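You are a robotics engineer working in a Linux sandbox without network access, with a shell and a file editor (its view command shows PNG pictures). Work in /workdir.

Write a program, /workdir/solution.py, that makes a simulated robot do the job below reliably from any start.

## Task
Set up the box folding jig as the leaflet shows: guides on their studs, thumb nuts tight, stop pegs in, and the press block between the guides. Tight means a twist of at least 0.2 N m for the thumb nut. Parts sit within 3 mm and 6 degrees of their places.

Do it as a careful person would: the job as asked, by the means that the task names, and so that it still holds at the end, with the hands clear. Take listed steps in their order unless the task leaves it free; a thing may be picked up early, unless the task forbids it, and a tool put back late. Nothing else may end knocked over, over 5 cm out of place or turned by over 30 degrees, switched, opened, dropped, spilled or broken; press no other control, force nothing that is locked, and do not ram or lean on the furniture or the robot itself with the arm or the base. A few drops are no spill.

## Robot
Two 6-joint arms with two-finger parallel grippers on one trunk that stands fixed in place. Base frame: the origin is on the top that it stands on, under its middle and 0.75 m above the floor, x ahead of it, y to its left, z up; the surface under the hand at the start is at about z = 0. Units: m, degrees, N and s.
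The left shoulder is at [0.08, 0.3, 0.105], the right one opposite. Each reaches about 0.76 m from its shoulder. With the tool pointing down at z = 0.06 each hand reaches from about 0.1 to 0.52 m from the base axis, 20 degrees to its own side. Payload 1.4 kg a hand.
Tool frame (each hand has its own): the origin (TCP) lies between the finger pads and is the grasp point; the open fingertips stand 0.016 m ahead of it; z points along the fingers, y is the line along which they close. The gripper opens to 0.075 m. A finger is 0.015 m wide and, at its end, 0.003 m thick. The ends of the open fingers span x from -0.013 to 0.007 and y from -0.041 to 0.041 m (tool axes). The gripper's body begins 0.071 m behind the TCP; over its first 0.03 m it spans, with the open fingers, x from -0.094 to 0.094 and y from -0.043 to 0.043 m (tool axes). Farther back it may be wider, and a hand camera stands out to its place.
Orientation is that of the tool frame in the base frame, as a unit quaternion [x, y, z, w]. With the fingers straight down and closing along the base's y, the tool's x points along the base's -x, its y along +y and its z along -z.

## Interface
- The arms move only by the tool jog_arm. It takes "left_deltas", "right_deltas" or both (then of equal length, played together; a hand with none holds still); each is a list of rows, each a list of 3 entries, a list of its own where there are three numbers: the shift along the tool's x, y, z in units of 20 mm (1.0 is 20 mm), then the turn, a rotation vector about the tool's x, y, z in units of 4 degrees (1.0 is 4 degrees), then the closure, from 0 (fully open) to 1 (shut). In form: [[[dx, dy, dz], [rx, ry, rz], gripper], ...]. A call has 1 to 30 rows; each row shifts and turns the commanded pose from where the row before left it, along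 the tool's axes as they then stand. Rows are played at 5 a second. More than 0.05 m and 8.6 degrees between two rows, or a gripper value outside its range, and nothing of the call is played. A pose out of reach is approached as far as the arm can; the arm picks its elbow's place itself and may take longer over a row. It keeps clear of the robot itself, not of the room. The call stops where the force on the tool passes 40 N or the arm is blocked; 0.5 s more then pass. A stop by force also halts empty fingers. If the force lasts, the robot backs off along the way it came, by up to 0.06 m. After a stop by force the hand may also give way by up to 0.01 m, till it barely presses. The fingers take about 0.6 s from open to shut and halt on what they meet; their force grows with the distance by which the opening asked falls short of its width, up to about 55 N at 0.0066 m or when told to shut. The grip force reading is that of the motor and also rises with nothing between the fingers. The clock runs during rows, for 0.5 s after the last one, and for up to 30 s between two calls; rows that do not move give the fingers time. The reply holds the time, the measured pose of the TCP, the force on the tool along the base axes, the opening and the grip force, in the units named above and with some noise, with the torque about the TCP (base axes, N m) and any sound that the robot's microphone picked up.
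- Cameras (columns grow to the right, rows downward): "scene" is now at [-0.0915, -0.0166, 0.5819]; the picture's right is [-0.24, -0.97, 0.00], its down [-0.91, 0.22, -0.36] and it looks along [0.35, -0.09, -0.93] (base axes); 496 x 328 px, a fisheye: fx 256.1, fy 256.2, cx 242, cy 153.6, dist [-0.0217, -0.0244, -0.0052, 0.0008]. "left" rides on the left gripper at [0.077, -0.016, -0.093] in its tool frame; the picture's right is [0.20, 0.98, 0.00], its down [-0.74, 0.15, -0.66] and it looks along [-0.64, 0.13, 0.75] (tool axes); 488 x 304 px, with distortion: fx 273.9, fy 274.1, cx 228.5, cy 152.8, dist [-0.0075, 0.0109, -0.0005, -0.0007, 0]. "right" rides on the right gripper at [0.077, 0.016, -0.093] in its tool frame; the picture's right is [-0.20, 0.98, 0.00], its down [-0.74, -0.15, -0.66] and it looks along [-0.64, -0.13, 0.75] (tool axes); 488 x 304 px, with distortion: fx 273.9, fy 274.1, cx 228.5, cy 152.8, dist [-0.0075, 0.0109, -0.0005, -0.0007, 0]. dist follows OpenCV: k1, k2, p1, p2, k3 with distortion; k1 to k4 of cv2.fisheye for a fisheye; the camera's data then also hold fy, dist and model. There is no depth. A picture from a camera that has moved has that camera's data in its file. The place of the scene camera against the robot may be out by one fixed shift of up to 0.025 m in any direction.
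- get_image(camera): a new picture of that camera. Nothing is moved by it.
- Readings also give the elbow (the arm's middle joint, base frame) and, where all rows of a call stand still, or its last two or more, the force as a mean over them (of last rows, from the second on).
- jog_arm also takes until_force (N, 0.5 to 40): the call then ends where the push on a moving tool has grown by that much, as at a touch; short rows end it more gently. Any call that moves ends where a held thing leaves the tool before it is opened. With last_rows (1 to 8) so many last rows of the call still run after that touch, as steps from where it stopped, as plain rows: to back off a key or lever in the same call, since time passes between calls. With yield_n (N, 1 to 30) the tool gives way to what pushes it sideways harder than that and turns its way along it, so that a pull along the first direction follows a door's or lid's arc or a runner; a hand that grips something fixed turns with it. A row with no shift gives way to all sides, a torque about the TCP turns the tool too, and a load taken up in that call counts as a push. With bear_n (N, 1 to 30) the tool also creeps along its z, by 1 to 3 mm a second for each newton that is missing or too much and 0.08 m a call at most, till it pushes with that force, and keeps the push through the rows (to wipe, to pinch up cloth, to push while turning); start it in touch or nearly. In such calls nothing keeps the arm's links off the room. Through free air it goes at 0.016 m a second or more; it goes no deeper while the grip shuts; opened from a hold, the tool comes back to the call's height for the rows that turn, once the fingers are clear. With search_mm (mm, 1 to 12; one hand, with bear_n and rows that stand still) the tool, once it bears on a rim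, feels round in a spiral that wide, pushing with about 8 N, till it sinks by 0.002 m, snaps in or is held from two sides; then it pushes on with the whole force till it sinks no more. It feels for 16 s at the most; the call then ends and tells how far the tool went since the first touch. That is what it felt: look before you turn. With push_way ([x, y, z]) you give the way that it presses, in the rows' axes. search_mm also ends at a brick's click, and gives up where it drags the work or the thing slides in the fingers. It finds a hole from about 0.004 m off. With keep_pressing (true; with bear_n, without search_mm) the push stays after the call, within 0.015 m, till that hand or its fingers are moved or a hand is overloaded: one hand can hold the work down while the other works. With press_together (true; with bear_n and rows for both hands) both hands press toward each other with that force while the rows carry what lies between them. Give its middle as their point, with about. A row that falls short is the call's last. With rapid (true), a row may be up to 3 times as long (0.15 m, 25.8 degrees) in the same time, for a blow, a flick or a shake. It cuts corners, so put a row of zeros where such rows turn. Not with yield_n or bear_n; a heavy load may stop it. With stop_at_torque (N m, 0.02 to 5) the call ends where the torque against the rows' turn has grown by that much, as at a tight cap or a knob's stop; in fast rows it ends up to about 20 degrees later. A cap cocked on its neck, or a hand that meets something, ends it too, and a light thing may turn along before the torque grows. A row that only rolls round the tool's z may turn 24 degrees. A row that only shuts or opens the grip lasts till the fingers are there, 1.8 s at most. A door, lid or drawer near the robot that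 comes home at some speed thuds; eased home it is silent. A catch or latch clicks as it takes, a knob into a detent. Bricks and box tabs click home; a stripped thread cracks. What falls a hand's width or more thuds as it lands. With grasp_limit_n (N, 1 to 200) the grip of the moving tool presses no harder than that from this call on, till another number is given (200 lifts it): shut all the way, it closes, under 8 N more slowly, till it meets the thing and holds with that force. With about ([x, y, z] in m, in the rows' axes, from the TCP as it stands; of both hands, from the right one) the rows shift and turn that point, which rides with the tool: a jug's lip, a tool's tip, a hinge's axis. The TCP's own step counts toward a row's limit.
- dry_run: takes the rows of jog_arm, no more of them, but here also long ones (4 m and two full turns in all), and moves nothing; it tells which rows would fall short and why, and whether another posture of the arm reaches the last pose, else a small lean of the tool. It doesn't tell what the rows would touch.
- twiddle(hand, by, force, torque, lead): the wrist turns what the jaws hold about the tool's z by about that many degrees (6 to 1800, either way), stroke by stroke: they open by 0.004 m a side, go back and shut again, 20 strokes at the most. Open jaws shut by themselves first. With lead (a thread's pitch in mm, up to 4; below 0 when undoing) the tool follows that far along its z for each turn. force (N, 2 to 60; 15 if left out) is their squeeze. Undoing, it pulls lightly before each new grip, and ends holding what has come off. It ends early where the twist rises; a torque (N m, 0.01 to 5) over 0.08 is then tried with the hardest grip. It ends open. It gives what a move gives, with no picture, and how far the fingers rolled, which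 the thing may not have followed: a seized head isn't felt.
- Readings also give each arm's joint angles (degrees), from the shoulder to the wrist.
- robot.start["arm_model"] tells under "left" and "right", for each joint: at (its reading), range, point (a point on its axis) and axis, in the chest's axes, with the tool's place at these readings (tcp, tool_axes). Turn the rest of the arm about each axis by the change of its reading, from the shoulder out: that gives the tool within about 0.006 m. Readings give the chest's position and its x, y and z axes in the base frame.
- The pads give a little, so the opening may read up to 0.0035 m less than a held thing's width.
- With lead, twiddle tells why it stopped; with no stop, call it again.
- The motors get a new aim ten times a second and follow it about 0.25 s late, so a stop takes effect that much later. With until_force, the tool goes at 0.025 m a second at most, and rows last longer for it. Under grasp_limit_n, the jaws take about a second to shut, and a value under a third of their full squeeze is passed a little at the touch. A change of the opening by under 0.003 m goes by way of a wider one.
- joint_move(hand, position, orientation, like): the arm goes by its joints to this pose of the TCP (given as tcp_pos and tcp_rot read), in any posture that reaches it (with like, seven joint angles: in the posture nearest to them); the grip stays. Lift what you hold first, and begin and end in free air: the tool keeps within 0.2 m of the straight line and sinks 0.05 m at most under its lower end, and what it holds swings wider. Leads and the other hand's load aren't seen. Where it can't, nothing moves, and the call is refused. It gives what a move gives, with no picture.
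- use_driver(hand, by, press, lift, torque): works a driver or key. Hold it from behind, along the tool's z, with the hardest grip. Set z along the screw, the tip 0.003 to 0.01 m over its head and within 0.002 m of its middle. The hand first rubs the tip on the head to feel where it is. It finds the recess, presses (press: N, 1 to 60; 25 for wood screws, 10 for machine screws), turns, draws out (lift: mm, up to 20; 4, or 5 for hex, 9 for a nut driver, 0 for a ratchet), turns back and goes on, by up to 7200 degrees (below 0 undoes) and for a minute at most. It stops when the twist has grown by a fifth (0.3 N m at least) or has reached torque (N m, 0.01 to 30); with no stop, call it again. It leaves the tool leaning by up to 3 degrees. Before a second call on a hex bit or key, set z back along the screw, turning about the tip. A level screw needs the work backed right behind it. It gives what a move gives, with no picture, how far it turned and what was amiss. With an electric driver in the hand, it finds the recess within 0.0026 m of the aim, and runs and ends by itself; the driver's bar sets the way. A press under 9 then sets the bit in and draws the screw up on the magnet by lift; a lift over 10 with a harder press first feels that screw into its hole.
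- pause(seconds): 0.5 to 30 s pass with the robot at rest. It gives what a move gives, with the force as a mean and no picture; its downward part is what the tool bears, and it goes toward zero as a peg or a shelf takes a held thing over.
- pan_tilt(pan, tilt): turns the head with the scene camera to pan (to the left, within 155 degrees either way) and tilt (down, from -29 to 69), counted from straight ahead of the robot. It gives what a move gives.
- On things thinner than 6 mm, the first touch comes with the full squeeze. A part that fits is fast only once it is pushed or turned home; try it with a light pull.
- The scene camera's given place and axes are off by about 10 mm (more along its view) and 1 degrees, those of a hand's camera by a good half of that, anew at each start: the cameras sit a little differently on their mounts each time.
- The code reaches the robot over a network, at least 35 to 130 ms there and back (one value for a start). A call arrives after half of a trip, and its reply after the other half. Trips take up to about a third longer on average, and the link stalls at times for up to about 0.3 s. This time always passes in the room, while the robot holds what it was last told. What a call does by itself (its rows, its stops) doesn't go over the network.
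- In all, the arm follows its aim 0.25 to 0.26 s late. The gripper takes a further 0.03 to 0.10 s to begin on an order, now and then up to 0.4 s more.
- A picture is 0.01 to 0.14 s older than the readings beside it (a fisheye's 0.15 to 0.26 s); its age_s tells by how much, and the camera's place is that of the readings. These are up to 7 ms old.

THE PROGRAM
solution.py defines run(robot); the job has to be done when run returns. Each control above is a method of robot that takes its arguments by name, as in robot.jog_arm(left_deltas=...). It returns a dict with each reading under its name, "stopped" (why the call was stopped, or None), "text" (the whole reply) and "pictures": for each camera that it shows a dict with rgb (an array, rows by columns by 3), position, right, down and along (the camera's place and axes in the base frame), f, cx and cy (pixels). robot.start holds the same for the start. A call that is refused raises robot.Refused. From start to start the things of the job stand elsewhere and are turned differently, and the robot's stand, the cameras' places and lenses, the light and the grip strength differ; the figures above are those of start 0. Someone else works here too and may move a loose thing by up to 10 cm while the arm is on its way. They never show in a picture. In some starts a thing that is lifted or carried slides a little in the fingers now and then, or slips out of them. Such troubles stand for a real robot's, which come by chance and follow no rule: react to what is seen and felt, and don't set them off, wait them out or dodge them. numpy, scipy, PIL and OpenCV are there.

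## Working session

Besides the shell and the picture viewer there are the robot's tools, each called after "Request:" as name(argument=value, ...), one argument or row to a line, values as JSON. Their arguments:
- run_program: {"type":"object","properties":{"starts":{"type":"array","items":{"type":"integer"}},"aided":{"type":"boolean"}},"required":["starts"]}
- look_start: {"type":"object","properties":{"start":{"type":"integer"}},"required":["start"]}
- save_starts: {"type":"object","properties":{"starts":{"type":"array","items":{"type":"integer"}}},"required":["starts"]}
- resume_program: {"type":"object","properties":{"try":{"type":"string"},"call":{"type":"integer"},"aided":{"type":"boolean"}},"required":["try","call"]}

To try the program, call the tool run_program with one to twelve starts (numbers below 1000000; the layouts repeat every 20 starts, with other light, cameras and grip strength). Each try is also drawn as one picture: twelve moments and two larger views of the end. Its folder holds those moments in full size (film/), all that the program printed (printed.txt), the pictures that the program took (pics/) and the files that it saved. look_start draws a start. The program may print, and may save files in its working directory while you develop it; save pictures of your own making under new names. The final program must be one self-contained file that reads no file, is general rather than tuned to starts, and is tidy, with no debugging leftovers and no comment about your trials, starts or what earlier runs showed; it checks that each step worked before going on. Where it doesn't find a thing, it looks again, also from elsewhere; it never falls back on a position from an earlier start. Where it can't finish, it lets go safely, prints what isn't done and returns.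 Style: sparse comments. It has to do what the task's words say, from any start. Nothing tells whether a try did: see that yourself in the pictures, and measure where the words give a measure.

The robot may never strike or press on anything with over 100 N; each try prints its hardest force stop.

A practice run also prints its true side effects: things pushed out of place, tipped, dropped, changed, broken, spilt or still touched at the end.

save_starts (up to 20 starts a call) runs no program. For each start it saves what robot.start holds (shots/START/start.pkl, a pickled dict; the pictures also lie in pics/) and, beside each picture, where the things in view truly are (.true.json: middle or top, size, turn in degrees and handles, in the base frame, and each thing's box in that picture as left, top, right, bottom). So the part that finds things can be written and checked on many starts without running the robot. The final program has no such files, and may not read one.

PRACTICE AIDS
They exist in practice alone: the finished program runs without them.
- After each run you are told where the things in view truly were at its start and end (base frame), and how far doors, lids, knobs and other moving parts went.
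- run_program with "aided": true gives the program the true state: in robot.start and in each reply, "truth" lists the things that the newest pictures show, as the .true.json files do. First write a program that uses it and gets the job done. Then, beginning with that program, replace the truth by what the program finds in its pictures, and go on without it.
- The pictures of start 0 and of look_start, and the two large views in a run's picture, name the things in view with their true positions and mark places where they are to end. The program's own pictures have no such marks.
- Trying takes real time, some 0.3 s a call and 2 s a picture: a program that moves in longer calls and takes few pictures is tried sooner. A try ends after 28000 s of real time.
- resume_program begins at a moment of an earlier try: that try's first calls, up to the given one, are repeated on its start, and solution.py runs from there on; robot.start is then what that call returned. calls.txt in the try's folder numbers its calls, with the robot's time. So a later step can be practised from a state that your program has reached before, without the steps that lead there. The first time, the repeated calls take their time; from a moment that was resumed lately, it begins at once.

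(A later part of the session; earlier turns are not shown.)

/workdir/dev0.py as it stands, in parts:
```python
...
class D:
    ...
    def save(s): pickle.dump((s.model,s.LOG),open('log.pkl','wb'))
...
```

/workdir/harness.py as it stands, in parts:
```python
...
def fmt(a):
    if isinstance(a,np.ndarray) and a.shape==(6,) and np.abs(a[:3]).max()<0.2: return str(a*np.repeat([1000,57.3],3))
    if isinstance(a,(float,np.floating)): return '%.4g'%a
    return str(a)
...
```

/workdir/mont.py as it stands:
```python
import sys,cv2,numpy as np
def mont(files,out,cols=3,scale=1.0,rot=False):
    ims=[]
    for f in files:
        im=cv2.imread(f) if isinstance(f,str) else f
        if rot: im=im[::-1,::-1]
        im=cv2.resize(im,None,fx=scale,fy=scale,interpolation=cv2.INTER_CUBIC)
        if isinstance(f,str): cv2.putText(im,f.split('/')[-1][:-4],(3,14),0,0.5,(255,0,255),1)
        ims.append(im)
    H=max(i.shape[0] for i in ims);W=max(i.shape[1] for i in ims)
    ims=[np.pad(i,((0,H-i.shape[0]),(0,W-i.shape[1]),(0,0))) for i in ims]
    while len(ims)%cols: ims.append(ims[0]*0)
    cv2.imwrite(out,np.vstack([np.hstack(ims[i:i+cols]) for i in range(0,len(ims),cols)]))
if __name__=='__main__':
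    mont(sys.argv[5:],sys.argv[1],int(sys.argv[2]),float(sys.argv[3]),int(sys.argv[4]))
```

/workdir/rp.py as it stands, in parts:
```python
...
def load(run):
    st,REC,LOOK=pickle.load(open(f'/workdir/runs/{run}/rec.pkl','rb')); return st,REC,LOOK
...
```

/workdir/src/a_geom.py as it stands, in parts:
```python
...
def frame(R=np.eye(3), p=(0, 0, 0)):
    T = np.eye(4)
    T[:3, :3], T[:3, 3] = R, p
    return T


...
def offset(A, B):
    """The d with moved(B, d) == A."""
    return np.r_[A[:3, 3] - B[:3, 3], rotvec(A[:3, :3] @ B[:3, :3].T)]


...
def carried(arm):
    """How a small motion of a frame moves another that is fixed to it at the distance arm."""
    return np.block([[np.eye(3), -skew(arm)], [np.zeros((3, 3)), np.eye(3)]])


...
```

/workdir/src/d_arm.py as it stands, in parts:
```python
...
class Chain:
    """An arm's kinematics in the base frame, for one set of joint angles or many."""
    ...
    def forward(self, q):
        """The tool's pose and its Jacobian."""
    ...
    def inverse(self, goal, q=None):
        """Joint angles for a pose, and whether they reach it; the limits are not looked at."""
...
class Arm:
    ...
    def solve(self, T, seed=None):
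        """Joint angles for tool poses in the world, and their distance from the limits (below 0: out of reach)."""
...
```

```bash
cd /workdir; sed -n '/SNAP right guide/,$p' runs/011_start12/log.txt | sed 's/ r[0-9]*\]/]/' | grep -v -E "turned|\] nut" | cut -c1-180 | head -52;  R=runs/011_start12; python mont.py /tmp/m.png 2 1.0 0 $R/v0109.jpg $R/v0112.jpg $R/v0119.jpg $R/v0133.jpg
```

```text
[75 120s] SNAP right guide
[75 120s] plan far thumb nut 1.411 left far thumb nut [114.5   0.   34. ] 0.6694
[77 127s]   look left [ 0.87  0.35 -0.14  0.23  0.14 -0.03] board 39/46 holder 0/9 yellow 45/45 block 51/84 nut 55/66 nut 50/51 nut 35/35 nut 51/51
[80 132s]   look left [-1.07 -0.75  0.39 -0.05  0.13 -0.18] board 37/41 yellow 43/43 block 63/81 nut 60/71 nut 53/54 nut 65/66 peg 7/7?
[80 132s] at part [ 1.13  3.07 -7.43  0.93  0.32  2.87] True
[83 136s]   look left [-0.17 -0.05 -0.01  0.03  0.03 -0.09] board 36/41 yellow 44/46 block 68/83 nut 60/72 nut 51/53 nut 61/61
[83 136s] at part [-0.41  1.48 -6.4   0.72  0.4   2.96] True
[86 139s]   look left [ 0.61  0.32  0.27  0.    0.11 -0.05] board 33/37 yellow 44/47 block 73/83 nut 65/74 nut 52/52 nut 54/54
[86 139s] at part [-0.47  0.76 -5.25  0.87  0.06  1.21] True
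[87 142s] width 0.0246 rose 0.008166
[89 147s] TROUBLE the thumb nut was not lifted
[90 150s] plan far thumb nut 1.294 left far thumb nut [114.5   0.   34. ] 1.19
[92 155s]   look left [-0.41  0.24  0.18  0.28 -0.09  0.04] board 36/46 yellow 84/87 block 116/133 nut 60/60 nut 25/25 peg 42/52
[95 159s]   look left [-1.17 -0.3   0.21  0.21 -0.1  -0.04] board 24/32 yellow 69/91 block 100/117 nut 54/59 nut 22/31 peg 40/52 LOST thumb nut
[95 159s] at part [ 1.36  0.63  2.79 -0.26  0.13 -2.69] True
[97 161s]   look left [-0.42  0.06 -0.02  0.12 -0.01 -0.  ] board 26/32 yellow 74/95 block 109/124 nut 54/58 nut 24/32 peg 38/50 LOST thumb nut
[97 161s] at part [ 1.78 -1.38  0.57 -0.44 -0.24 -0.09] True
[98 163s] width 0.0245 rose 0.02119
[100 166s]   look left [ 1.4   0.87 -0.1   0.11  0.01  0.09] board 0/29 blue 131/131 nut 38/46 LOST thumb nut
[103 170s]   look left [ 0.03  0.04 -0.01  0.01  0.02  0.  ] board 0/21 plate 9/9 blue 138/139 nut 31/40 LOST thumb nut
[103 170s] hover [-0.37  1.6   7.17  0.45  0.58 -0.22] miss [ 0.38 -1.62] grip [ 0.08  0.13 -0.1  -0.08 -0.23  0.01]
[103 170s] trim [ 0.38 -1.62]
[104 172s] trim [ 0.34 -0.32]
[104 172s] MISS [ 0.34 -0.32]
[105 174s] sunk far thumb nut [ 0.24  0.72 -1.87  0.41  1.07 -0.34] [-3.2  2.1  3.2]
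[107 176s]   look left [-0.02 -0.39  0.29  0.04  0.   -0.06] board 0/28 plate 12/12 blue 121/122 nut 47/50 LOST thumb nut
[107 176s] put far thumb nut True [ 0.91 -0.25 -0.5   0.01 -0.63  0.27]
[107 176s] sweep left 1.093 [  41.85 -108.15]
[109 179s]   look left [ 0.71  0.78  0.43 -0.52 -0.32  0.02] mat 60/81 board 23/78 blue 116/117 nut 49/61 LOST thumb nut
[112 184s]   look left [-2.02  0.07 -0.67 -0.05 -0.07 -0.04] mat 73/97 board 23/77 blue 132/146 nut 31/42 LOST thumb nut
[114 191s] back [ 2.18 -1.81 -1.89 -0.64 -0.41 -0.58] ([115.0, 0.0, 42.0], 140.0, 0)
[116 198s] back [ 4.27 -2.01 -7.51 -0.31 -0.25 -0.66] ([114.0, 0.0, 42.0], -1.0, 0)
[118 205s] back [ 2.9  -1.74  0.65 -0.55 -0.85 -0.86] ([115.0, -1.0, 41.0], -147.0, 0)
[119 205s]   look left [-0.97  2.63  0.07 -0.41  0.05  0.31] mat 115/117 board 27/62 blue 142/153 nut 51/62 LOST thumb nut
[121 212s] back [ 5.77 -4.8   6.49 -1.59 -1.87 -0.62] ([114.0, -1.0, 41.0], 60.0, 0)
[123 220s] back [ 6.37 -4.12  1.65 -1.1  -1.57 -0.51] ([115.0, -1.0, 40.0], -92.0, 0)
[125 227s] back [ 5.38 -3.81  7.17 -1.34 -1.9  -0.59] ([115.0, -1.0, 40.0], 124.0, 0)
[126 227s]   look left [-2.13  4.09  0.96 -0.36  0.01  0.59] mat 105/106 board 27/66 blue 135/139 nut 49/61 LOST thumb nut
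[128 235s] back [ 4.56 -2.9   8.36 -1.5  -1.69 -0.77] ([115.0, -1.0, 39.0], -27.0, 0)
[130 242s] back [ 7.42 -5.62  5.51 -1.7  -2.13 -0.86] ([115.0, -1.0, 39.0], -169.0, 0)
[132 249s] back [ 1.61 -1.52 -2.41 -0.3  -0.37 -0.47] ([114.0, -1.0, 39.0], 43.0, 0)
[133 249s]   look left [-3.89  4.94 -0.48 -0.15  0.16  0.63] mat 132/132 board 28/57 blue 194/226 nut 47/57 LOST thumb nut
[135 256s] back [ 7.82 -5.57  6.52 -1.6  -2.33 -0.81] ([114.0, -1.0, 38.0], -99.0, 0)
[137 264s] back [11.74 -9.79  4.14 -1.98 -2.98 -0.82] ([114.0, -1.0, 38.0], 134.0, 0)
[139 271s] back [ 13.79 -10.19   2.96  -2.33  -3.5   -0.59] ([114.0, -4.0, 38.0], 1.0, 0)
[140 271s]   look left [ 0.33  0.62  0.65 -0.13  0.21 -0.08] mat 10/111 board 23/70 blue 1/159? nut 7/10?
[142 278s] back [12.25 -9.54  3.7  -2.58 -3.23 -0.46] ([114.0, -4.0, 37.0], -123.0, 0)
[144 285s] back [11.04 -8.36 -0.75 -1.96 -2.62 -0.32] ([114.0, -4.0, 37.0], 116.0, 0)
[146 292s] back [10.75 -7.47 -2.14 -1.57 -2.4  -0.87] ([114.0, -4.0, 37.0], -5.0, 0)
[147 292s]   look left [ 0.   -0.02 -0.04 -0.03 -0.04  0.01] mat 0/123 board 24/66 blue 0/172?
[149 299s] back [ 13.79 -10.11   6.48  -2.72  -3.51  -0.53] ([114.0, -4.0, 36.0], -125.0, 0)
[151 306s] back [ 9.73 -7.01 -3.05 -1.23 -2.2  -0.42] ([114.0, -4.0, 36.0], 145.0, 0)
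```

View /tmp/m.png

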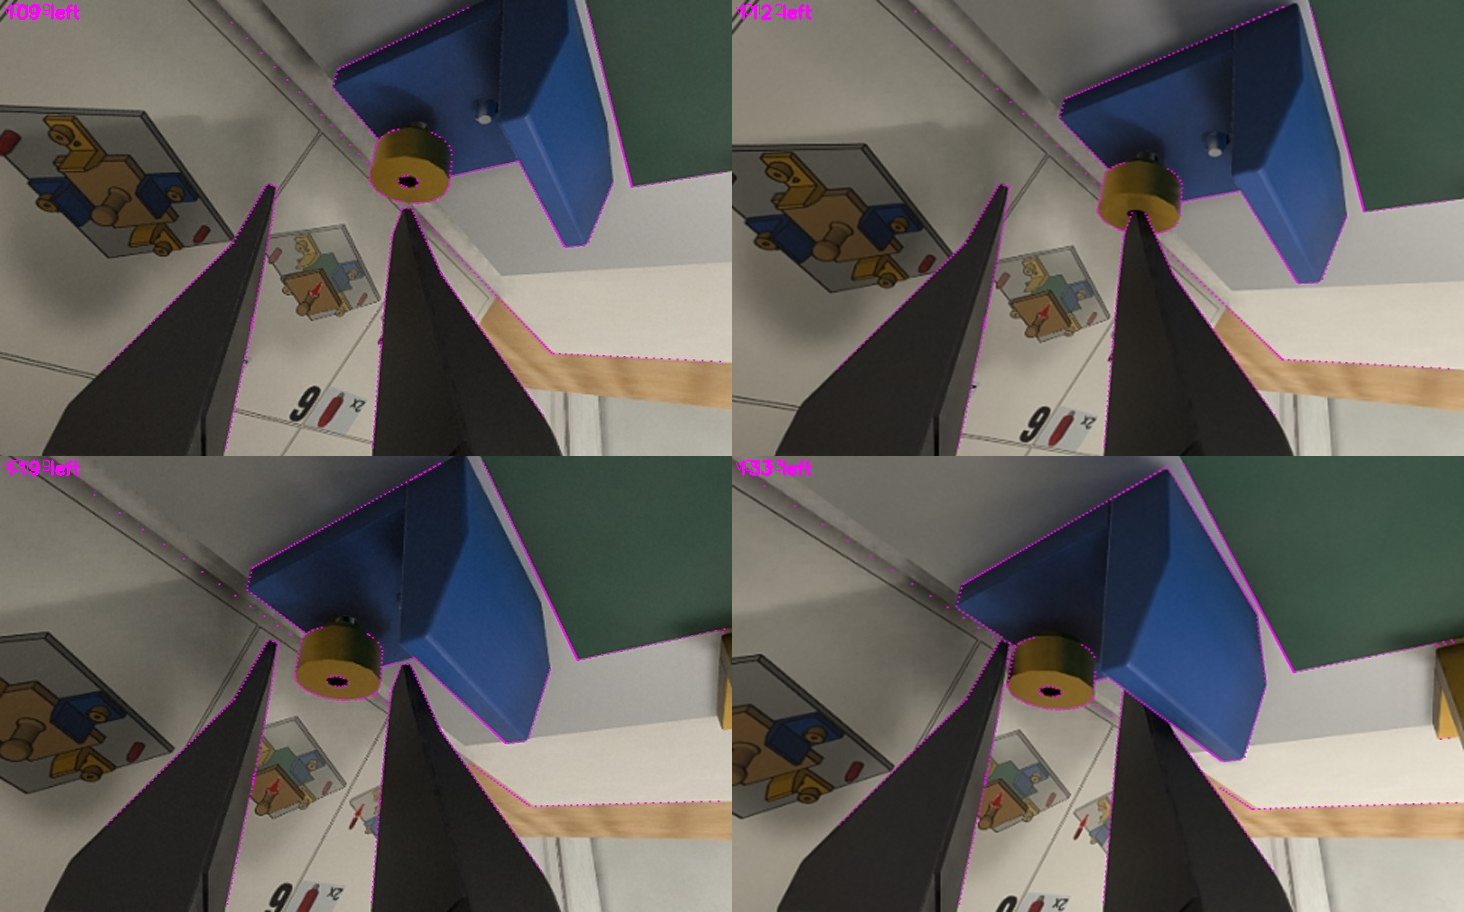

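```bash
cd /workdir; cat >> rp.py <<'E'
def commands(st,REC,side):
    """Per jog call of a side: n, commanded poses (base), reading."""
    chain=Chain(st['arm_model'][side],np.array(st['chest position'])); out=[]; T=None
    for n,(name,k,o) in enumerate(REC,1):
        if name in('get_image',): continue
        R=frame(Rotation.from_quat(o[side+'_tcp_rot']).as_matrix(),o[side+'_tcp_pos'])
        q=chain.inverse(R,np.radians(o[side+'_joint angles'])[chain.real])[0]
        if name=='joint_move' and k['hand']==side: T=frame(Rotation.from_quat(k['orientation']).as_matrix(),k['position'])
        if name=='jog_arm' and side+'_deltas' in k:
            Ts=[]
            for s,t,c in k[side+'_deltas']:
                T=T@frame(rot(np.array(t)*4*DEG),np.array(s)*0.02); Ts.append(T)
            out.append((n,np.array(Ts),q,o,k))
            if o['stopped']: T=R
    return chain,out
E
cat > a_.py <<'E'
from rp import *
st,REC,LOOK=load('011_start12')
chain,C=commands(st,REC,'left')
for n,Ts,q,o,k in C:
    if 106<n<124 or 77<n<90:
        A=chain.inverse(Ts)[0]
        print(n,'q',np.degrees(q),'aim-q lead',np.degrees(A[-2]-q),'last',np.degrees(A[-1]-q),'J3 aims',np.degrees(A[:,2]).round())
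E
python a_.py
```

```text
78 q [  73.55   56.06   45.     67.19  106.95 -110.18] aim-q lead [-0.57 -1.54  1.38 -1.49 -1.07 -1.22] last [-0.1   0.05  0.47  0.08 -0.06 -0.05] J3 aims [35. 37. 41. 45. 46. 46. 45.]
79 q [  73.49   56.27   44.7    67.58  107.04 -110.32] aim-q lead [-0.57  1.58  1.55  1.52 -1.2  -1.17] last [-0.09  0.06  0.56 -0.04 -0.19  0.01] J3 aims [46. 46. 46. 46. 46. 45.]
81 q [  73.47   58.61   40.45   70.33  107.44 -107.58] aim-q lead [-0.55  1.83 -0.75  1.82  0.82  1.36] last [-0.07  0.24  0.27  0.26 -0.19  0.17] J3 aims [44. 43. 41. 40. 40. 41.]
82 q [  73.47   58.83   40.02   70.75  107.37 -107.3 ] aim-q lead [-0.06  1.86  0.55  1.6  -1.18  1.08] last [-0.06  0.18  0.55  0.01 -0.18 -0.13] J3 aims [41. 41. 41. 41. 41.]
84 q [  73.56   61.44   35.06   73.82  107.6  -104.33] aim-q lead [ 0.46  2.82 -2.14  2.68  0.82  1.44] last [-0.03  1.08 -1.15  1.1  -0.19  0.23] J3 aims [39. 36. 33. 33. 34.]
85 q [  73.63   61.96   34.13   74.52  107.32 -103.85] aim-q lead [-0.08  2.59 -1.6   2.33 -0.97  0.95] last [-0.08  0.73 -0.49  0.63  0.03 -0.28] J3 aims [34. 33. 33. 33. 34.]
87 q [  73.62   65.64   24.78   82.67  107.37 -103.95] aim-q lead [-0.04  2.67 -5.58  3.1  -0.09  0.13] last [-0.04  0.7  -4.4   1.39 -0.09  0.13] J3 aims [34. 34. 33. 30. 23. 19. 19. 20.]
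88 q [  73.62   63.53   30.52   79.54  107.39 -103.87] aim-q lead [-0.01 -1.33  0.22 -1.72 -0.05 -0.01] last [-0.01  0.65 -0.96 -0.   -0.05 -0.01] J3 aims [26. 27. 30. 31. 31. 30.]
89 q [  73.6    63.71   25.66   84.31  107.39 -104.  ] aim-q lead [-0.02 -0.85 -4.6   2.69 -0.04  0.17] last [-0.02  1.03 -3.55  0.93 -0.04  0.17] J3 aims [30. 30. 29. 27. 21. 21. 21. 21. 22.]
108 q [ 39.41  57.69  27.59  80.22 112.27  77.92] aim-q lead [ 0.55  3.08 -3.87  7.61  1.09  1.75] last [ 0.09  1.3  -2.8   6.12  0.06  0.51] J3 aims [57. 56. 50. 44. 37. 31. 25. 24. 24. 25.]
110 q [ 39.73  60.13  25.03  80.32 112.82  77.72] aim-q lead [ 0.42  3.47 -1.98  7.51  0.85  2.09] last [-0.05  1.63 -0.9   6.23 -0.2   0.83] J3 aims [26. 26. 25. 23. 23. 23. 24.]
111 q [ 39.67  59.32  26.84  80.03 112.82  78.4 ] aim-q lead [-0.49  3.73 -0.57  7.6  -1.29  1.38] last [-0.03  1.89 -1.7   5.87 -0.25  0.12] J3 aims [25. 25. 25. 26. 26. 26. 25.]
113 q [ 33.41  55.35  33.16  76.42  65.7  -75.88] aim-q lead [-0.61  4.44 -2.87  5.88  0.97 -1.2 ] last [-0.61  4.44 -2.87  5.88  0.97 -1.2 ] J3 aims [26. 26. 27. 31. 48. 58. 63. 63. 58. 52. 39. 30. 30.]
114 q [ 39.38  58.48  30.97  81.49 112.18  77.66] aim-q lead [ 0.58  3.08 -4.08  4.29  1.27  1.98] last [ 0.11  1.23 -2.96  2.57  0.22  0.73] J3 aims [33. 33. 34. 39. 53. 61. 65. 65. 59. 51. 37. 27. 27. 28.]
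115 q [ 33.06  55.    37.23  76.29  67.34 -75.33] aim-q lead [-0.27  2.61 -2.59  3.41 -0.85 -1.77] last [-0.27  2.61 -2.59  3.41 -0.85 -1.77] J3 aims [30. 30. 32. 41. 54. 61. 65. 65. 60. 53. 42. 35. 35.]
116 q [ 39.31  59.6   30.21  81.37 112.33  77.48] aim-q lead [ 0.67  1.86 -3.04  4.22  1.21  2.17] last [ 0.19  0.01 -1.91  2.5   0.12  0.91] J3 aims [37. 37. 38. 46. 57. 63. 65. 62. 58. 50. 37. 27. 27. 28.]
117 q [ 33.24  55.85  36.87  75.79  67.16 -75.81] aim-q lead [-0.46  1.66 -2.04  3.77 -0.67 -1.29] last [-0.46  1.66 -2.04  3.77 -0.67 -1.29] J3 aims [30. 30. 31. 41. 54. 61. 65. 65. 60. 53. 42. 35. 35.]
118 q [ 39.44  58.05  31.43  81.06 112.51  77.39] aim-q lead [ 0.59  3.26 -3.98  4.35  1.07  2.26] last [ 0.09  1.44 -2.85  2.63 -0.04  1.  ] J3 aims [36. 36. 38. 46. 57. 63. 65. 63. 59. 51. 37. 27. 27. 29.]
120 q [ 33.51  56.22  33.44  77.56  67.34 -75.66] aim-q lead [-0.41  3.35 -2.48  4.08 -0.49 -1.49] last [-0.41  3.35 -2.48  4.08 -0.49 -1.49] J3 aims [31. 31. 32. 38. 52. 60. 63. 64. 58. 51. 39. 31. 31.]
121 q [ 39.46  58.16  29.92  81.12 112.38  77.68] aim-q lead [ 0.6   3.57 -3.19  4.64  1.21  1.96] last [ 0.1   1.72 -2.06  2.92  0.11  0.71] J3 aims [33. 33. 34. 44. 56. 62. 65. 63. 59. 51. 37. 27. 27. 28.]
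122 q [ 33.23  55.22  35.33  76.23  66.68 -75.89] aim-q lead [-0.42  2.55 -0.8   3.45 -0.17 -1.21] last [-0.42  2.55 -0.8   3.45 -0.17 -1.21] J3 aims [29. 29. 31. 41. 54. 61. 65. 65. 60. 53. 42. 35. 35.]
123 q [ 39.43  58.93  29.64  81.19 112.58  77.75] aim-q lead [ 0.64  2.69 -2.61  4.37  1.04  1.9 ] last [ 0.13  0.85 -1.49  2.65 -0.08  0.64] J3 aims [35. 35. 36. 44. 56. 62. 65. 63. 59. 51. 37. 27. 27. 28.]
```

```bash
cd /workdir; cat > a_.py <<'E'
from rp import *
st,REC,LOOK=load('011_start12')
print(REC[107][2]['text'][:1500])
rows=[]
for s in (12,7,5,16,3,14):
    st,REC,LOOK=load('011_start%d'%s)
    for side in('left','right'):
        chain,C=commands(st,REC,side)
        for n,Ts,q,o,k in C:
            A=chain.inverse(Ts[-1],q)[0]
            rows.append([s,n,side=='right',*np.degrees(q),*np.degrees(A-q),np.allclose(Ts[-1],Ts[-2])])
rows=np.array(rows); np.save('/tmp/rows.npy',rows)
r=rows[(rows[:,-1]==0)]
bad=r[np.abs(r[:,9:15]).max(1)>1.3]
print(len(r),len(bad)); np.set_printoptions(precision=1,threshold=100000)
print(bad[bad[:,0]!=12][:,:-1])
E
python a_.py
```

```text
time_s: 179.2
left_tcp_pos: [0.4877, -0.0213, 0.0873]
left_tcp_rot: [-0.344, 0.911, -0.006, 0.228]
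left_wrist_force: [-3.3, 4.3, -2.2]
left_torque: [-0.21, -0.22, -0.01]
left_width: 0.0394
left_grip_force: 0.1
left_joint angles: [39.4, 57.6, 0.0, 27.7, 80.2, 112.3, 77.9]
left_elbow: [0.2481, 0.1461, 0.2458]
right_tcp_pos: [0.2798, -0.4306, 0.1362]
right_tcp_rot: [0.249, 0.968, -0.002, 0.003]
right_wrist_force: [-0.6, -0.2, -0.6]
right_torque: [0.01, 0.02, 0.01]
right_width: 0.075
right_grip_force: 0.1
right_joint angles: [-30.4, 5.6, 0.0, 96.1, 77.9, 90.1, -1.5]
right_elbow: [0.1, -0.3228, 0.3678]
left joints allow a turn about the tool's z of: [0.0, -30.0]
chest position: [-0.0001, 0.0001, 0.105]
chest axes: [[1.0, 0.0, 0.0], [0.0, 1.0, 0.0], [0.0, 0.0, 1.0]]
head pan, tilt: [3.1, 49.9]
1143 161
[[   7.   115.     0.    29.7   52.2   37.3   85.3  101.    90.6   -0.    -0.3    0.4    1.4    0.1    0.2]
 [   7.   117.     0.    29.8   52.7   43.5   82.9  101.3   91.     0.    -0.7   -1.5    0.8   -0.2   -0.2]
 [   7.   158.     0.    29.4   51.1   41.2   82.4  100.6   77.4    0.1    0.4   -1.4    1.     0.1    0.2]
 [   7.   159.     0.    71.5   61.    33.7   77.3  103.8 -105.3    0.     0.7   -2.9    2.3    0.2    0.3]
 [   7.   161.     0.    71.6   63.    33.8   76.5  104.  -102.2    0.     0.3   -1.8    0.9    0.     0.1]
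 [   7.   162.     0.    71.6   62.9   34.    76.9  104.1 -102.6    0.1    0.5   -2.1    0.5    0.     0.4]
 [   7.   164.     0.    71.7   68.2   19.8   83.7  104.4  -98.8    0.2    2.1   -1.5    1.6    0.     0.3]
 [   7.   165.     0.    71.7   67.7   21.9   83.3  104.5  -98.3    0.1    2.3   -4.5    2.3   -0.1   -0.2]
 [   7.   167.     0.    71.8   66.2   27.4   80.8  103.9 -100.1    0.1    1.4   -3.6    1.3    0.4    0.2]
 [   7.   168.     0.    71.7   66.9   26.1   81.2  104.3 -100.1    0.2    1.    -2.8    1.3    0.     0.3]
 [   7.   170.     0.    71.8   64.8   26.2   82.7  104.6 -100.1   -0.     1.9   -5.4    2.3   -0.1    0.2]
 [   7.   227.     1.    54.3   36.8   56.7   74.   105.9   51.7   -0.4    0.4   -1.5    1.2    0.1    0.6]
 [   7.   358.     1.    62.6   55.7   34.4   78.2   90.1    0.9    0.     0.    -1.4    1.    -0.1    0.1]
 [   5.    81.     0.    57.9   48.3   51.8   77.8   90.8   28.9   -0.2    0.6   -1.3    0.4    0.1    0.1]
 [   5.   145.     0.    16.3   -2.8  118.1   52.5   94.    17.5    0.1   -1.7    0.5    0.3    0.1    0. ]
 [   5.   315.     0.    83.8   47.5   49.    75.8  101.6 -108.6   -0.3    0.5   -1.2    1.5    0.3   -0.2]
 [   5.   319.     0.    83.4   47.2   53.7   72.7  101.8 -109.4   -0.    -0.4   -1.4    1.1    0.1   -0.1]
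 [   5.   320.     0.    30.6    2.4  119.5   68.7   90.7    2.     0.3   -0.6   -1.6    1.3    0.     0.1]
 [   5.   330.     0.    78.3   34.7   80.6   60.2  108.3  -95.3    0.2   -0.2   -1.1    1.3    0.2    0.3]
 [   5.   345.     1.    86.    19.2  115.7   40.4  127.8  -97.7   -0.     0.3    0.3   -1.3   -0.1   -0.2]
 [   5.   349.     1.    40.3    8.4  124.4   -8.1   87.2   -5.1   -0.     0.3    0.3   -1.7    0.1    0. ]
 [   5.   351.     1.    40.2   10.2  124.2   -8.8   87.1   -4.8   -0.1    0.1    0.2   -1.7   -0.    -0.1]
 [   5.   352.     1.    40.3   10.2  124.2   -8.9   87.1   -5.2   -0.2    0.2    0.2   -1.5    0.     0.3]
 [   5.   354.     1.    40.2   10.2  124.3   -9.5   87.3   -4.9   -0.     0.2    0.4   -1.4   -0.1   -0.1]
 [   5.   369.     1.    29.1    2.4  116.6   32.6  105.8   23.5   -0.1   -0.     1.    -1.6   -0.4   -0. ]
 [   5.   372.     1.    29.     1.2  113.5   38.2  105.2   23.1   -0.    -0.    -0.    -1.4    0.2    0. ]
 [   5.   373.     1.    64.9   42.1   43.8   78.7  117.8   58.2   -0.5   -1.     1.8   -1.7    0.5    0.2]
 [   5.   375.     1.    64.4   41.4   49.6   75.3  117.9   58.7   -0.2   -1.7    0.4   -1.4    0.2   -0.3]
 [   5.   376.     1.    64.5   41.8   48.6   75.7  118.3   58.3   -0.3   -2.1    1.4   -1.9   -0.1    0. ]
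 [   5.   378.     1.    64.6   41.8   48.4   75.7  118.2   58.3   -0.3   -0.4    0.6   -1.4    0.3    0. ]
 [   5.   390.     1.   -30.1    6.    94.8   78.5   90.4   -1.5   -0.4   -0.3    1.6   -1.1   -0.3   -0.2]
 [  16.     9.     0.    33.5   31.9   62.4   82.5   80.3  -71.6    0.1    0.5   -1.4    0.8    0.2   -0.5]
 [  16.   100.     0.    30.1   50.6   41.1   76.    90.8    3.7    0.3    0.8   -1.4    0.2   -0.3   -0.5]
 [  16.   114.     0.    32.7   52.4   38.1   86.6  110.2   88.4   -0.     0.3   -1.4    0.5    0.     0.3]
 [  16.   116.     0.    32.8   53.4   42.5   83.2  110.1   89.    -0.    -0.5   -1.5    0.5    0.2   -0.2]
 [  16.   129.     0.    32.8   52.2   43.7   81.8  110.3   88.3   -0.2    0.4   -1.6    1.2    0.1    0.5]
 [  16.   134.     0.    32.6   51.7   44.8   81.5  110.3   88.2    0.1    0.9   -2.4    1.3    0.1    0.6]
 [  16.   136.     0.    32.8   51.9   44.7   81.1  110.3   88.3   -0.     0.6   -2.2    1.6    0.1    0.5]
 [  16.   138.     0.    32.7   51.9   44.7   81.3  110.3   88.3   -0.     0.6   -2.     1.2    0.1    0.6]
 [  16.   141.     0.    32.7   51.7   45.4   80.8  110.4   88.1    0.     0.8   -2.5    1.6    0.     0.7]
 [  16.   143.     0.    32.7   51.7   45.3   80.8  110.2   88.     0.     0.8   -2.3    1.5    0.2    0.8]
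 [  16.   145.     0.    32.6   51.7   45.4   80.9  110.3   88.1    0.1    0.8   -2.2    1.3    0.1    0.7]
 [  16.   148.     0.    32.7   51.4   46.1   80.3  110.4   88.1    0.1    1.    -2.8    1.8    0.1    0.7]
 [  16.   150.     0.    32.7   52.    44.8   81.   110.3   88.     0.1    0.4   -1.5    1.     0.1    0.8]
 [  16.   152.     0.    32.6   51.9   45.4   80.4  110.1   87.8    0.2    0.5   -2.1    1.6    0.3    1. ]
 [  16.   155.     0.    32.5   51.1   46.7   80.1  110.2   87.7    0.3    1.3   -3.3    1.9    0.2    1.1]
 [  16.   166.     0.    71.9   55.9   42.9   72.4  106.5 -110.5   -0.2    0.6   -1.4    1.5    0.6    0.1]
 [  16.   168.     0.    71.6   56.5   47.4   68.7  107.1 -108.9    0.1    0.6   -2.3    1.1    0.1    0.1]
 [  16.   169.     0.    71.8   56.7   46.7   69.2  107.1 -108.9    0.     0.5   -1.9    1.     0.1    0.1]
 [  16.   171.     0.    71.7   53.9   52.    65.9  106.5 -112.5   -0.1    0.8   -2.6    1.2    0.1   -0.1]
 [  16.   174.     0.    71.8   55.1   49.2   67.8  106.8 -110.6    0.     0.8   -1.8    0.6    0.1    0.1]
 [  16.   175.     0.    71.7   55.2   49.2   67.8  106.7 -110.4    0.2    0.8   -2.     0.8    0.2   -0.1]
 [  16.   177.     0.    71.8   55.3   45.4   72.7  106.7 -110.4   -0.1    0.1   -1.9    0.7    0.1   -0. ]
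 [  16.   178.     0.     7.9   28.4   88.1   76.4   76.6   53.7    0.3   -0.8   -1.7    0.3   -0.1    0.6]
 [  16.   196.     0.    21.7   13.7  101.3   70.1  103.9  110.7    0.3    0.6    0.8   -2.9   -0.     0.3]
 [  16.   197.     0.    21.7   13.6  101.5   69.8  103.8  110.7    0.3    0.9    0.7   -2.5    0.     0.3]
 [  16.   204.     0.    21.8   14.9  103.2   66.3  103.7  109.8    0.2   -0.3   -0.6    0.6    0.2    1.3]
 [  16.   218.     0.    21.9   14.   104.4   65.8  103.8  110.2    0.1    0.6   -1.5    0.6    0.1    0.8]
 [  16.   221.     0.    21.8   14.3  104.5   65.5  103.6  109.8    0.2    0.4   -1.3    0.8    0.2    1.3]
 [  16.   230.     0.    21.6   14.6  104.7   65.   103.8  109.6    0.3    0.2   -1.4    1.1    0.1    1.5]
 [  16.   232.     0.    21.8   10.8   97.8   68.1   81.7  -67.2    0.1    0.8   -0.7    1.    -0.1   -3. ]
 [  16.   380.     1.    17.6  -21.9  131.7   54.5   92.9    0.9    0.9    1.2    0.2   -1.     0.3    1.6]
 [  16.   392.     1.    65.2   50.8   42.9   70.5   92.8    2.7    0.1    1.6   -2.6    0.5    0.6    0.7]
 [  16.   394.     1.    65.4   50.5   45.6   67.7   93.6    3.8    0.1    1.2   -1.8    0.6    0.3   -0.1]
 [  16.   396.     1.    65.4   50.3   46.7   66.6   93.8    3.7    0.2    0.6   -1.5    0.6    0.1    0.2]
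 [  16.   397.     1.    65.3   50.3   47.8   65.6   93.5    3.7    0.3    0.4   -1.5    0.8    0.3    0.1]
 [  16.   400.     1.    65.4   50.8   43.7   70.1   93.7    3.7    0.1    1.2   -2.3    0.8    0.1    0. ]
 [  16.   402.     1.    55.9   23.1  101.4   75.9  102.5  -35.9   -0.1    0.5   -2.1   -1.4   -0.     0.4]
 [  16.   418.     1.   -17.2   16.8  121.2   60.3   55.4   67.1    0.7   -1.     0.7   -1.3   -0.8    0.1]
 [  16.   420.     1.   -17.2   19.6  123.8   55.2   54.5   65.8    0.4   -0.7    0.6   -1.8    0.     1. ]
 [  16.   423.     1.     2.8    5.4  116.2   37.8   66.1   31.7   25.8   10.9   -4.8  -31.3   13.1  -43.6]
 [  16.   424.     1.     2.8    4.7  114.1   42.6   65.8   33.1    0.2   -0.1   -0.1   -2.4    0.3   -1.1]
 [   3.   224.     0.    60.     8.8  108.    70.    91.8  -29.5   -0.1   -1.3    0.5    0.2    0.3   -0.6]
 [   3.   235.     0.    52.6   -2.2  121.4   67.1  102.4  108.2   -0.1   -1.4    0.6    0.2    0.2   -0.4]
 [   3.   239.     0.    52.5   -2.4  121.9   66.4  102.4  107.1   -0.2   -1.5    0.5    0.6    0.2    0.4]
 [   3.   241.     0.    52.4   -2.3  121.9   66.5  102.5  107.3   -0.1   -1.5    0.5    0.4    0.     0.4]
 [   3.   243.     0.    52.5   -2.3  121.9   66.6  102.5  107.5   -0.2   -1.5    0.7    0.1    0.     0.3]
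 [   3.   246.     0.    52.5   -2.1  122.    66.5  102.7  107.5   -0.2   -1.6    0.8    0.1   -0.1    0.3]
 [   3.   250.     0.    52.6   -2.1  122.3   66.   102.5  107.7   -0.2   -1.5    0.6    0.3    0.     0.2]
 [   3.   253.     0.    52.6   -2.1  122.4   66.1  102.5  107.9   -0.3   -1.5    0.7    0.1   -0.     0. ]
 [   3.   255.     0.    52.4   -1.9  122.4   65.8  102.4  107.5   -0.1   -1.6    0.7    0.2    0.1    0.4]
 [   3.   326.     0.    80.1   37.7   65.4   76.8   88.3 -101.4   -0.2   -0.8    2.2   -0.3    0.7    0.2]
 [   3.   328.     0.    64.1   51.9   41.2   84.3   77.7  107.8    0.2   -1.7    4.    -2.2    0.1    0.3]
 [   3.   330.     0.    64.6   48.    57.8   71.4   78.4  115.6    0.3   -2.3    2.6   -1.5   -0.2    0.2]
 [   3.   331.     0.    64.6   47.4   58.2   70.6   78.3  115.6    0.3   -1.9    2.2   -0.8   -0.     0. ]
 [   3.   334.     0.    64.7   47.1   58.3   70.    78.2  117.1    0.1   -1.9    2.2   -0.8    0.1    0.2]
 [   3.   339.     0.    64.6   47.9   48.9   77.1   78.2  117.     0.    -1.3    2.6   -1.6    0.1    0.1]
 [   3.   340.     0.   -29.8    4.8   95.8   78.9   90.    -0.7   -0.5    0.2    0.7   -1.3    0.1   -0.9]
 [   3.   342.     0.    71.3   48.    44.5   82.1   88.3   -4.7   -0.2   -1.6    3.2   -2.     0.4    0.6]
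 [   3.   344.     0.    70.5   47.    55.2   72.7   88.2   -6.7    0.2   -1.8    1.9   -0.9    0.2    0.2]
 [   3.   345.     0.    70.6   47.    54.9   72.6   88.3   -6.2    0.2   -1.8    2.1   -0.8    0.    -0.3]
 [   3.   347.     0.    70.7   46.8   55.1   72.3   88.2   -7.     0.3   -1.7    1.9   -0.5    0.2    0.3]
 [   3.   348.     0.    70.9   46.8   55.1   73.2   88.4   -6.5    0.2   -1.7    1.9   -1.4    0.    -0.1]
 [   3.   350.     0.    70.9   46.7   55.1   72.5   88.3   -6.7    0.2   -1.7    2.    -0.8    0.1    0.2]
 [   3.   351.     0.    70.7   46.5   55.4   72.    88.3   -6.6    0.3   -1.5    1.8   -0.3    0.2    0.2]
 [   3.   353.     0.    70.7   47.4   46.9   78.6   87.9   -6.6    0.1   -1.4    3.1   -1.8    0.4    0.1]
 [   3.   356.     0.    29.3  -11.   128.9   57.1   89.7   -0.9   -0.2   -1.5    0.7    0.     0.    -0.2]
 [   3.   212.     1.    78.5   49.7   48.9   73.6   96.8 -104.    -0.1    1.    -2.1    1.7   -0.3    0. ]
 [   3.   371.     1.    42.4   50.9   41.8   77.    91.2   -4.9    0.5   -1.5    2.8   -1.3   -0.     0.3]
 [   3.   374.     1.    43.    49.8   47.3   73.    91.3   -4.5    0.2   -1.5    1.2   -0.9    0.1    0.1]
 [   3.   378.     1.    42.9   50.3   40.8   78.    91.4   -4.4   -0.    -1.3    2.9   -1.8    0.2   -0.1]
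 [   3.   385.     1.    63.9   45.4   35.5   82.6  112.6   58.8   -0.1   -1.4    1.8   -1.1    0.4    0.5]
 [   3.   387.     1.    63.3   43.3   43.2   78.   112.6   59.     0.3   -1.7    0.6   -0.7    0.1    0.2]
 [   3.   388.     1.    63.5   43.2   43.3   77.6  112.7   59.1    0.1   -1.7    0.5   -0.5   -0.     0.1]
 [  14.    76.     0.    57.5   52.1   45.6   74.    90.9   -3.9    0.1   -1.4    1.5    0.4    0.1    0.3]
 [  14.    78.     0.    57.3   51.3   52.3   69.9   90.6   -4.7   -0.1   -1.5    1.1   -1.1    0.1    0.1]
 [  14.   102.     0.    25.1   48.1   50.4   72.5   87.8   -6.3    0.    -0.5   -1.6    0.8   -0.1   -0.1]
 [  14.   108.     0.    63.1   53.5   48.3   52.6   91.9    0.4   -0.     0.4   -1.4    0.4   -0.2   -0.1]
 [  14.   187.     0.    33.9    9.9  112.8   34.6   92.     2.2   -0.2   -1.7   -0.2   -0.1    0.3   -0.1]
 [  14.   225.     0.    18.    41.1   60.6   75.3   84.4   91.4    0.     0.1    1.4   -1.1    0.5   -0. ]
 [  14.   277.     0.    61.2   62.7   23.9   79.3   91.4   -2.    -0.8   -2.5    5.7   -2.4   -0.5   -0.1]
 [  14.   279.     0.    60.5   58.8   37.9   71.2   91.4    0.1   -0.3   -1.3    1.9   -2.     0.    -0.1]
 [  14.   282.     0.    60.3   58.6   38.4   69.8   90.7   -0.8   -0.2   -1.6    2.1   -1.1    0.4    0.2]
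 [  14.   283.     0.    60.3   58.3   38.9   69.3   91.4   -0.2   -0.2   -1.4    1.5   -0.6   -0.3   -0.3]
 [  14.   286.     0.    60.2   57.8   39.8   70.3   91.7    1.9   -0.1   -1.1    0.8   -1.6    0.1    0.1]
 [  14.   288.     0.    60.3   61.    28.6   78.5   91.7    2.    -0.2   -1.7    2.7   -1.5   -0.1   -0.1]
 [  14.   289.     0.    34.1   44.4   49.9   70.6   90.4   -4.    -8.4   -2.5    7.6   -2.3   -0.2   -1.7]
 [  14.   290.     0.    34.2   46.1   46.8   73.4   90.5   -3.9   -0.3   -2.     1.2   -1.3   -0.2   -0.1]
 [  14.   327.     0.    18.    42.2   60.5   74.4   84.4   91.7   -0.1   -0.1    1.3    0.1    0.9   -0.3]
 [  14.   373.     0.    33.3   37.5   75.2   73.8   91.4    1.7   -0.2   -1.3   -1.4    0.8   -0.4   -0.2]
 [  14.   386.     0.    37.8   32.4   78.2   72.9   93.7  -27.4   -0.1   -0.7   -5.2    5.6    0.1   -0. ]]
```

```bash
cd /workdir; cat > a_.py <<'E'
from rp import *
np.set_printoptions(precision=2)
for s in (12,7,5,16,3,14):
    st,REC,LOOK=load('011_start%d'%s)
    for side in('left','right'):
        chain,C=commands(st,REC,side)
        jm=[n for n,(name,k,o) in enumerate(REC,1) if name=='joint_move' and k['hand']==side]+[10000]
        for a,b in zip(jm,jm[1:]):
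            A=[];y=[]
            for n,Ts,q,o,k in C:
                if not a<n<b or o['stopped'] or np.allclose(Ts[-1],Ts[-2]): continue
                T,J=chain.forward(q); aim=chain.inverse(Ts[-1],q)[0]
                if q[3]>80*DEG and s==12: continue
                A.append(np.c_[np.linalg.solve(J,carried(T[:3,3]-[0.35,0,0.05])),np.eye(6)]); y.append(q-aim)
            if len(A)<20: continue
            A=np.vstack(A); y=np.concatenate(y)
            x=np.linalg.lstsq(np.vstack([A,np.diag([1e-2]*6+[0.3]*6)]),np.r_[y,np.zeros(12)],rcond=None)[0]
            x0=np.linalg.lstsq(A[:,6:],y,rcond=None)[0]
            o=REC[a-1][2]; k=REC[a-1][1]
            d=offset(frame(Rotation.from_quat(o[side+'_tcp_rot']).as_matrix(),o[side+'_tcp_pos']),frame(Rotation.from_quat(k['orientation']).as_matrix(),k['position']))
            print(s,side,a,len(y)//6,'G',fmt(x[:6]),'off',np.degrees(x[6:]),'rms',np.degrees((y-A[:,6:]@x0).reshape(-1,6).std(0)),np.degrees((y-A@x).reshape(-1,6).std(0)),'\n     anchor reading-cmd',fmt(d))
print(REC[jm[0]-1][2]['text'][-600:])
E
python a_.py
```

```text
12 left 4 59 G [-3.33  0.45 -1.01 -0.21  0.57  0.07] off [-0.    0.58 -0.67 -0.23  0.53 -0.18] rms [0.11 0.55 0.67 1.43 0.28 0.6 ] [0.14 0.44 0.61 1.14 0.29 0.62] 
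     anchor reading-cmd [-0.07 -0.48 -1.36 -0.11  0.3  -0.03]
7 left 4 112 G [-1.01  1.04  1.37  0.1   0.14 -0.21] off [ 0.    0.4   0.53 -0.61  0.    0.01] rms [0.16 0.57 0.89 0.53 0.12 0.36] [0.16 0.4  0.59 0.37 0.12 0.35] 
     anchor reading-cmd [-0.24 -0.38 -1.26  0.    0.3  -0.03]
7 right 6 84 G [ 0.76 -0.19 -1.58 -0.11 -0.2  -0.01] off [-0.    0.16 -0.14  0.29 -0.14  0.18] rms [0.12 0.32 0.43 0.35 0.15 0.41] [0.12 0.3  0.41 0.34 0.16 0.4 ] 
     anchor reading-cmd [-0.11  0.18 -1.34 -0.    0.3   0.14]
5 left 4 105 G [ 0.39 -0.12 -1.81  0.02  0.04 -0.12] off [ 0.    0.21  0.23 -0.05 -0.04 -0.1 ] rms [0.12 0.37 0.39 0.36 0.14 0.36] [0.13 0.35 0.37 0.33 0.13 0.34] 
     anchor reading-cmd [-0.16 -0.78 -1.46  0.    0.3  -0.14]
5 right 6 87 G [-1.3  -1.87  1.91 -0.42  0.04 -0.02] off [-0.    0.33  0.09 -0.21 -0.21  0.19] rms [0.11 0.38 0.49 0.59 0.17 0.36] [0.13 0.35 0.46 0.52 0.16 0.33] 
     anchor reading-cmd [-0.33  0.08 -1.37 -0.    0.3   0.02]
16 left 4 119 G [-3.16  1.04  6.2  -0.13  0.39 -0.18] off [ 0.    0.56  1.23 -1.6   0.19 -0.02] rms [0.15 0.53 0.82 0.69 0.12 0.54] [0.16 0.53 0.72 0.65 0.15 0.54] 
     anchor reading-cmd [ 0.14 -0.78 -1.46  0.    0.3  -0.14]
16 right 6 85 G [-1.36 -3.11  2.   -0.13 -0.01  0.06] off [ 0.    0.61 -0.02 -0.12 -0.09  0.24] rms [0.31 0.49 0.66 0.57 0.2  0.48] [0.22 0.43 0.47 0.42 0.17 0.38] 
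     anchor reading-cmd [-0.13  0.08 -1.26 -0.    0.3   0.03]
3 left 4 136 G [ 0.32 -1.4   2.23 -0.26  0.28  0.39] off [-0.    0.51  0.39 -0.55  0.23 -0.47] rms [0.22 0.54 0.85 0.48 0.15 0.36] [0.19 0.47 0.58 0.37 0.16 0.35] 
     anchor reading-cmd [-0.19 -0.38 -1.35  0.    0.3  -0.02]
3 right 6 50 G [ 1.55  0.19  3.25 -0.27 -0.22  0.37] off [ 0.    0.07  1.02 -0.76 -0.27  0.47] rms [0.22 0.57 0.81 0.56 0.18 0.3 ] [0.23 0.48 0.58 0.47 0.2  0.32] 
     anchor reading-cmd [ 0.27  0.08 -1.16 -0.    0.3   0.03]
14 left 4 178 G [ 1.13 -0.63  3.81  0.05 -0.38  0.06] off [-0.    0.24  0.7  -0.55 -0.23 -0.06] rms [0.13 0.56 0.73 0.53 0.31 0.16] [0.13 0.46 0.59 0.48 0.31 0.17] 
     anchor reading-cmd [-0.06 -0.38 -1.26  0.    0.3  -0.02]
14 left 291 65 G [ 2.49  2.56  1.57  0.79 -1.25 -0.16] off [ 0.    0.5   0.29 -0.43 -1.55  0.2 ] rms [0.1  0.38 0.5  0.52 0.38 0.16] [0.11 0.37 0.4  0.54 0.37 0.16] 
     anchor reading-cmd [-1.41 -0.6  -3.9   0.5   0.63 -0.22]
-0.1]
left_torque: [0.0, 0.0, 0.01]
left_width: 0.075
left_grip_force: 0.1
left_joint angles: [-30.0, 5.4, 0.0, 96.4, 77.7, 90.2, -1.3]
left_elbow: [0.0991, 0.3219, 0.3679]
right_tcp_pos: [0.3995, -0.2923, 0.1228]
right_tcp_rot: [0.002, 1.0, 0.009, -0.004]
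right_wrist_force: [-0.4, -0.2, -0.2]
right_torque: [0.01, -0.01, -0.04]
right_width: 0.075
right_grip_force: 0.0
right_joint angles: [0.7, 25.6, 0.0, 73.8, 81.1, 89.0, 0.9]
right_elbow: [0.1939, -0.2981, 0.3428]
chest position: [0.0001, -0.0, 0.1051]
chest axes: [[1.0, 0.0, 0.0], [0.0, 1.0, 0.0], [0.0, 0.0, 1.0]]
head pan, tilt: [3.0, 50.0]
```

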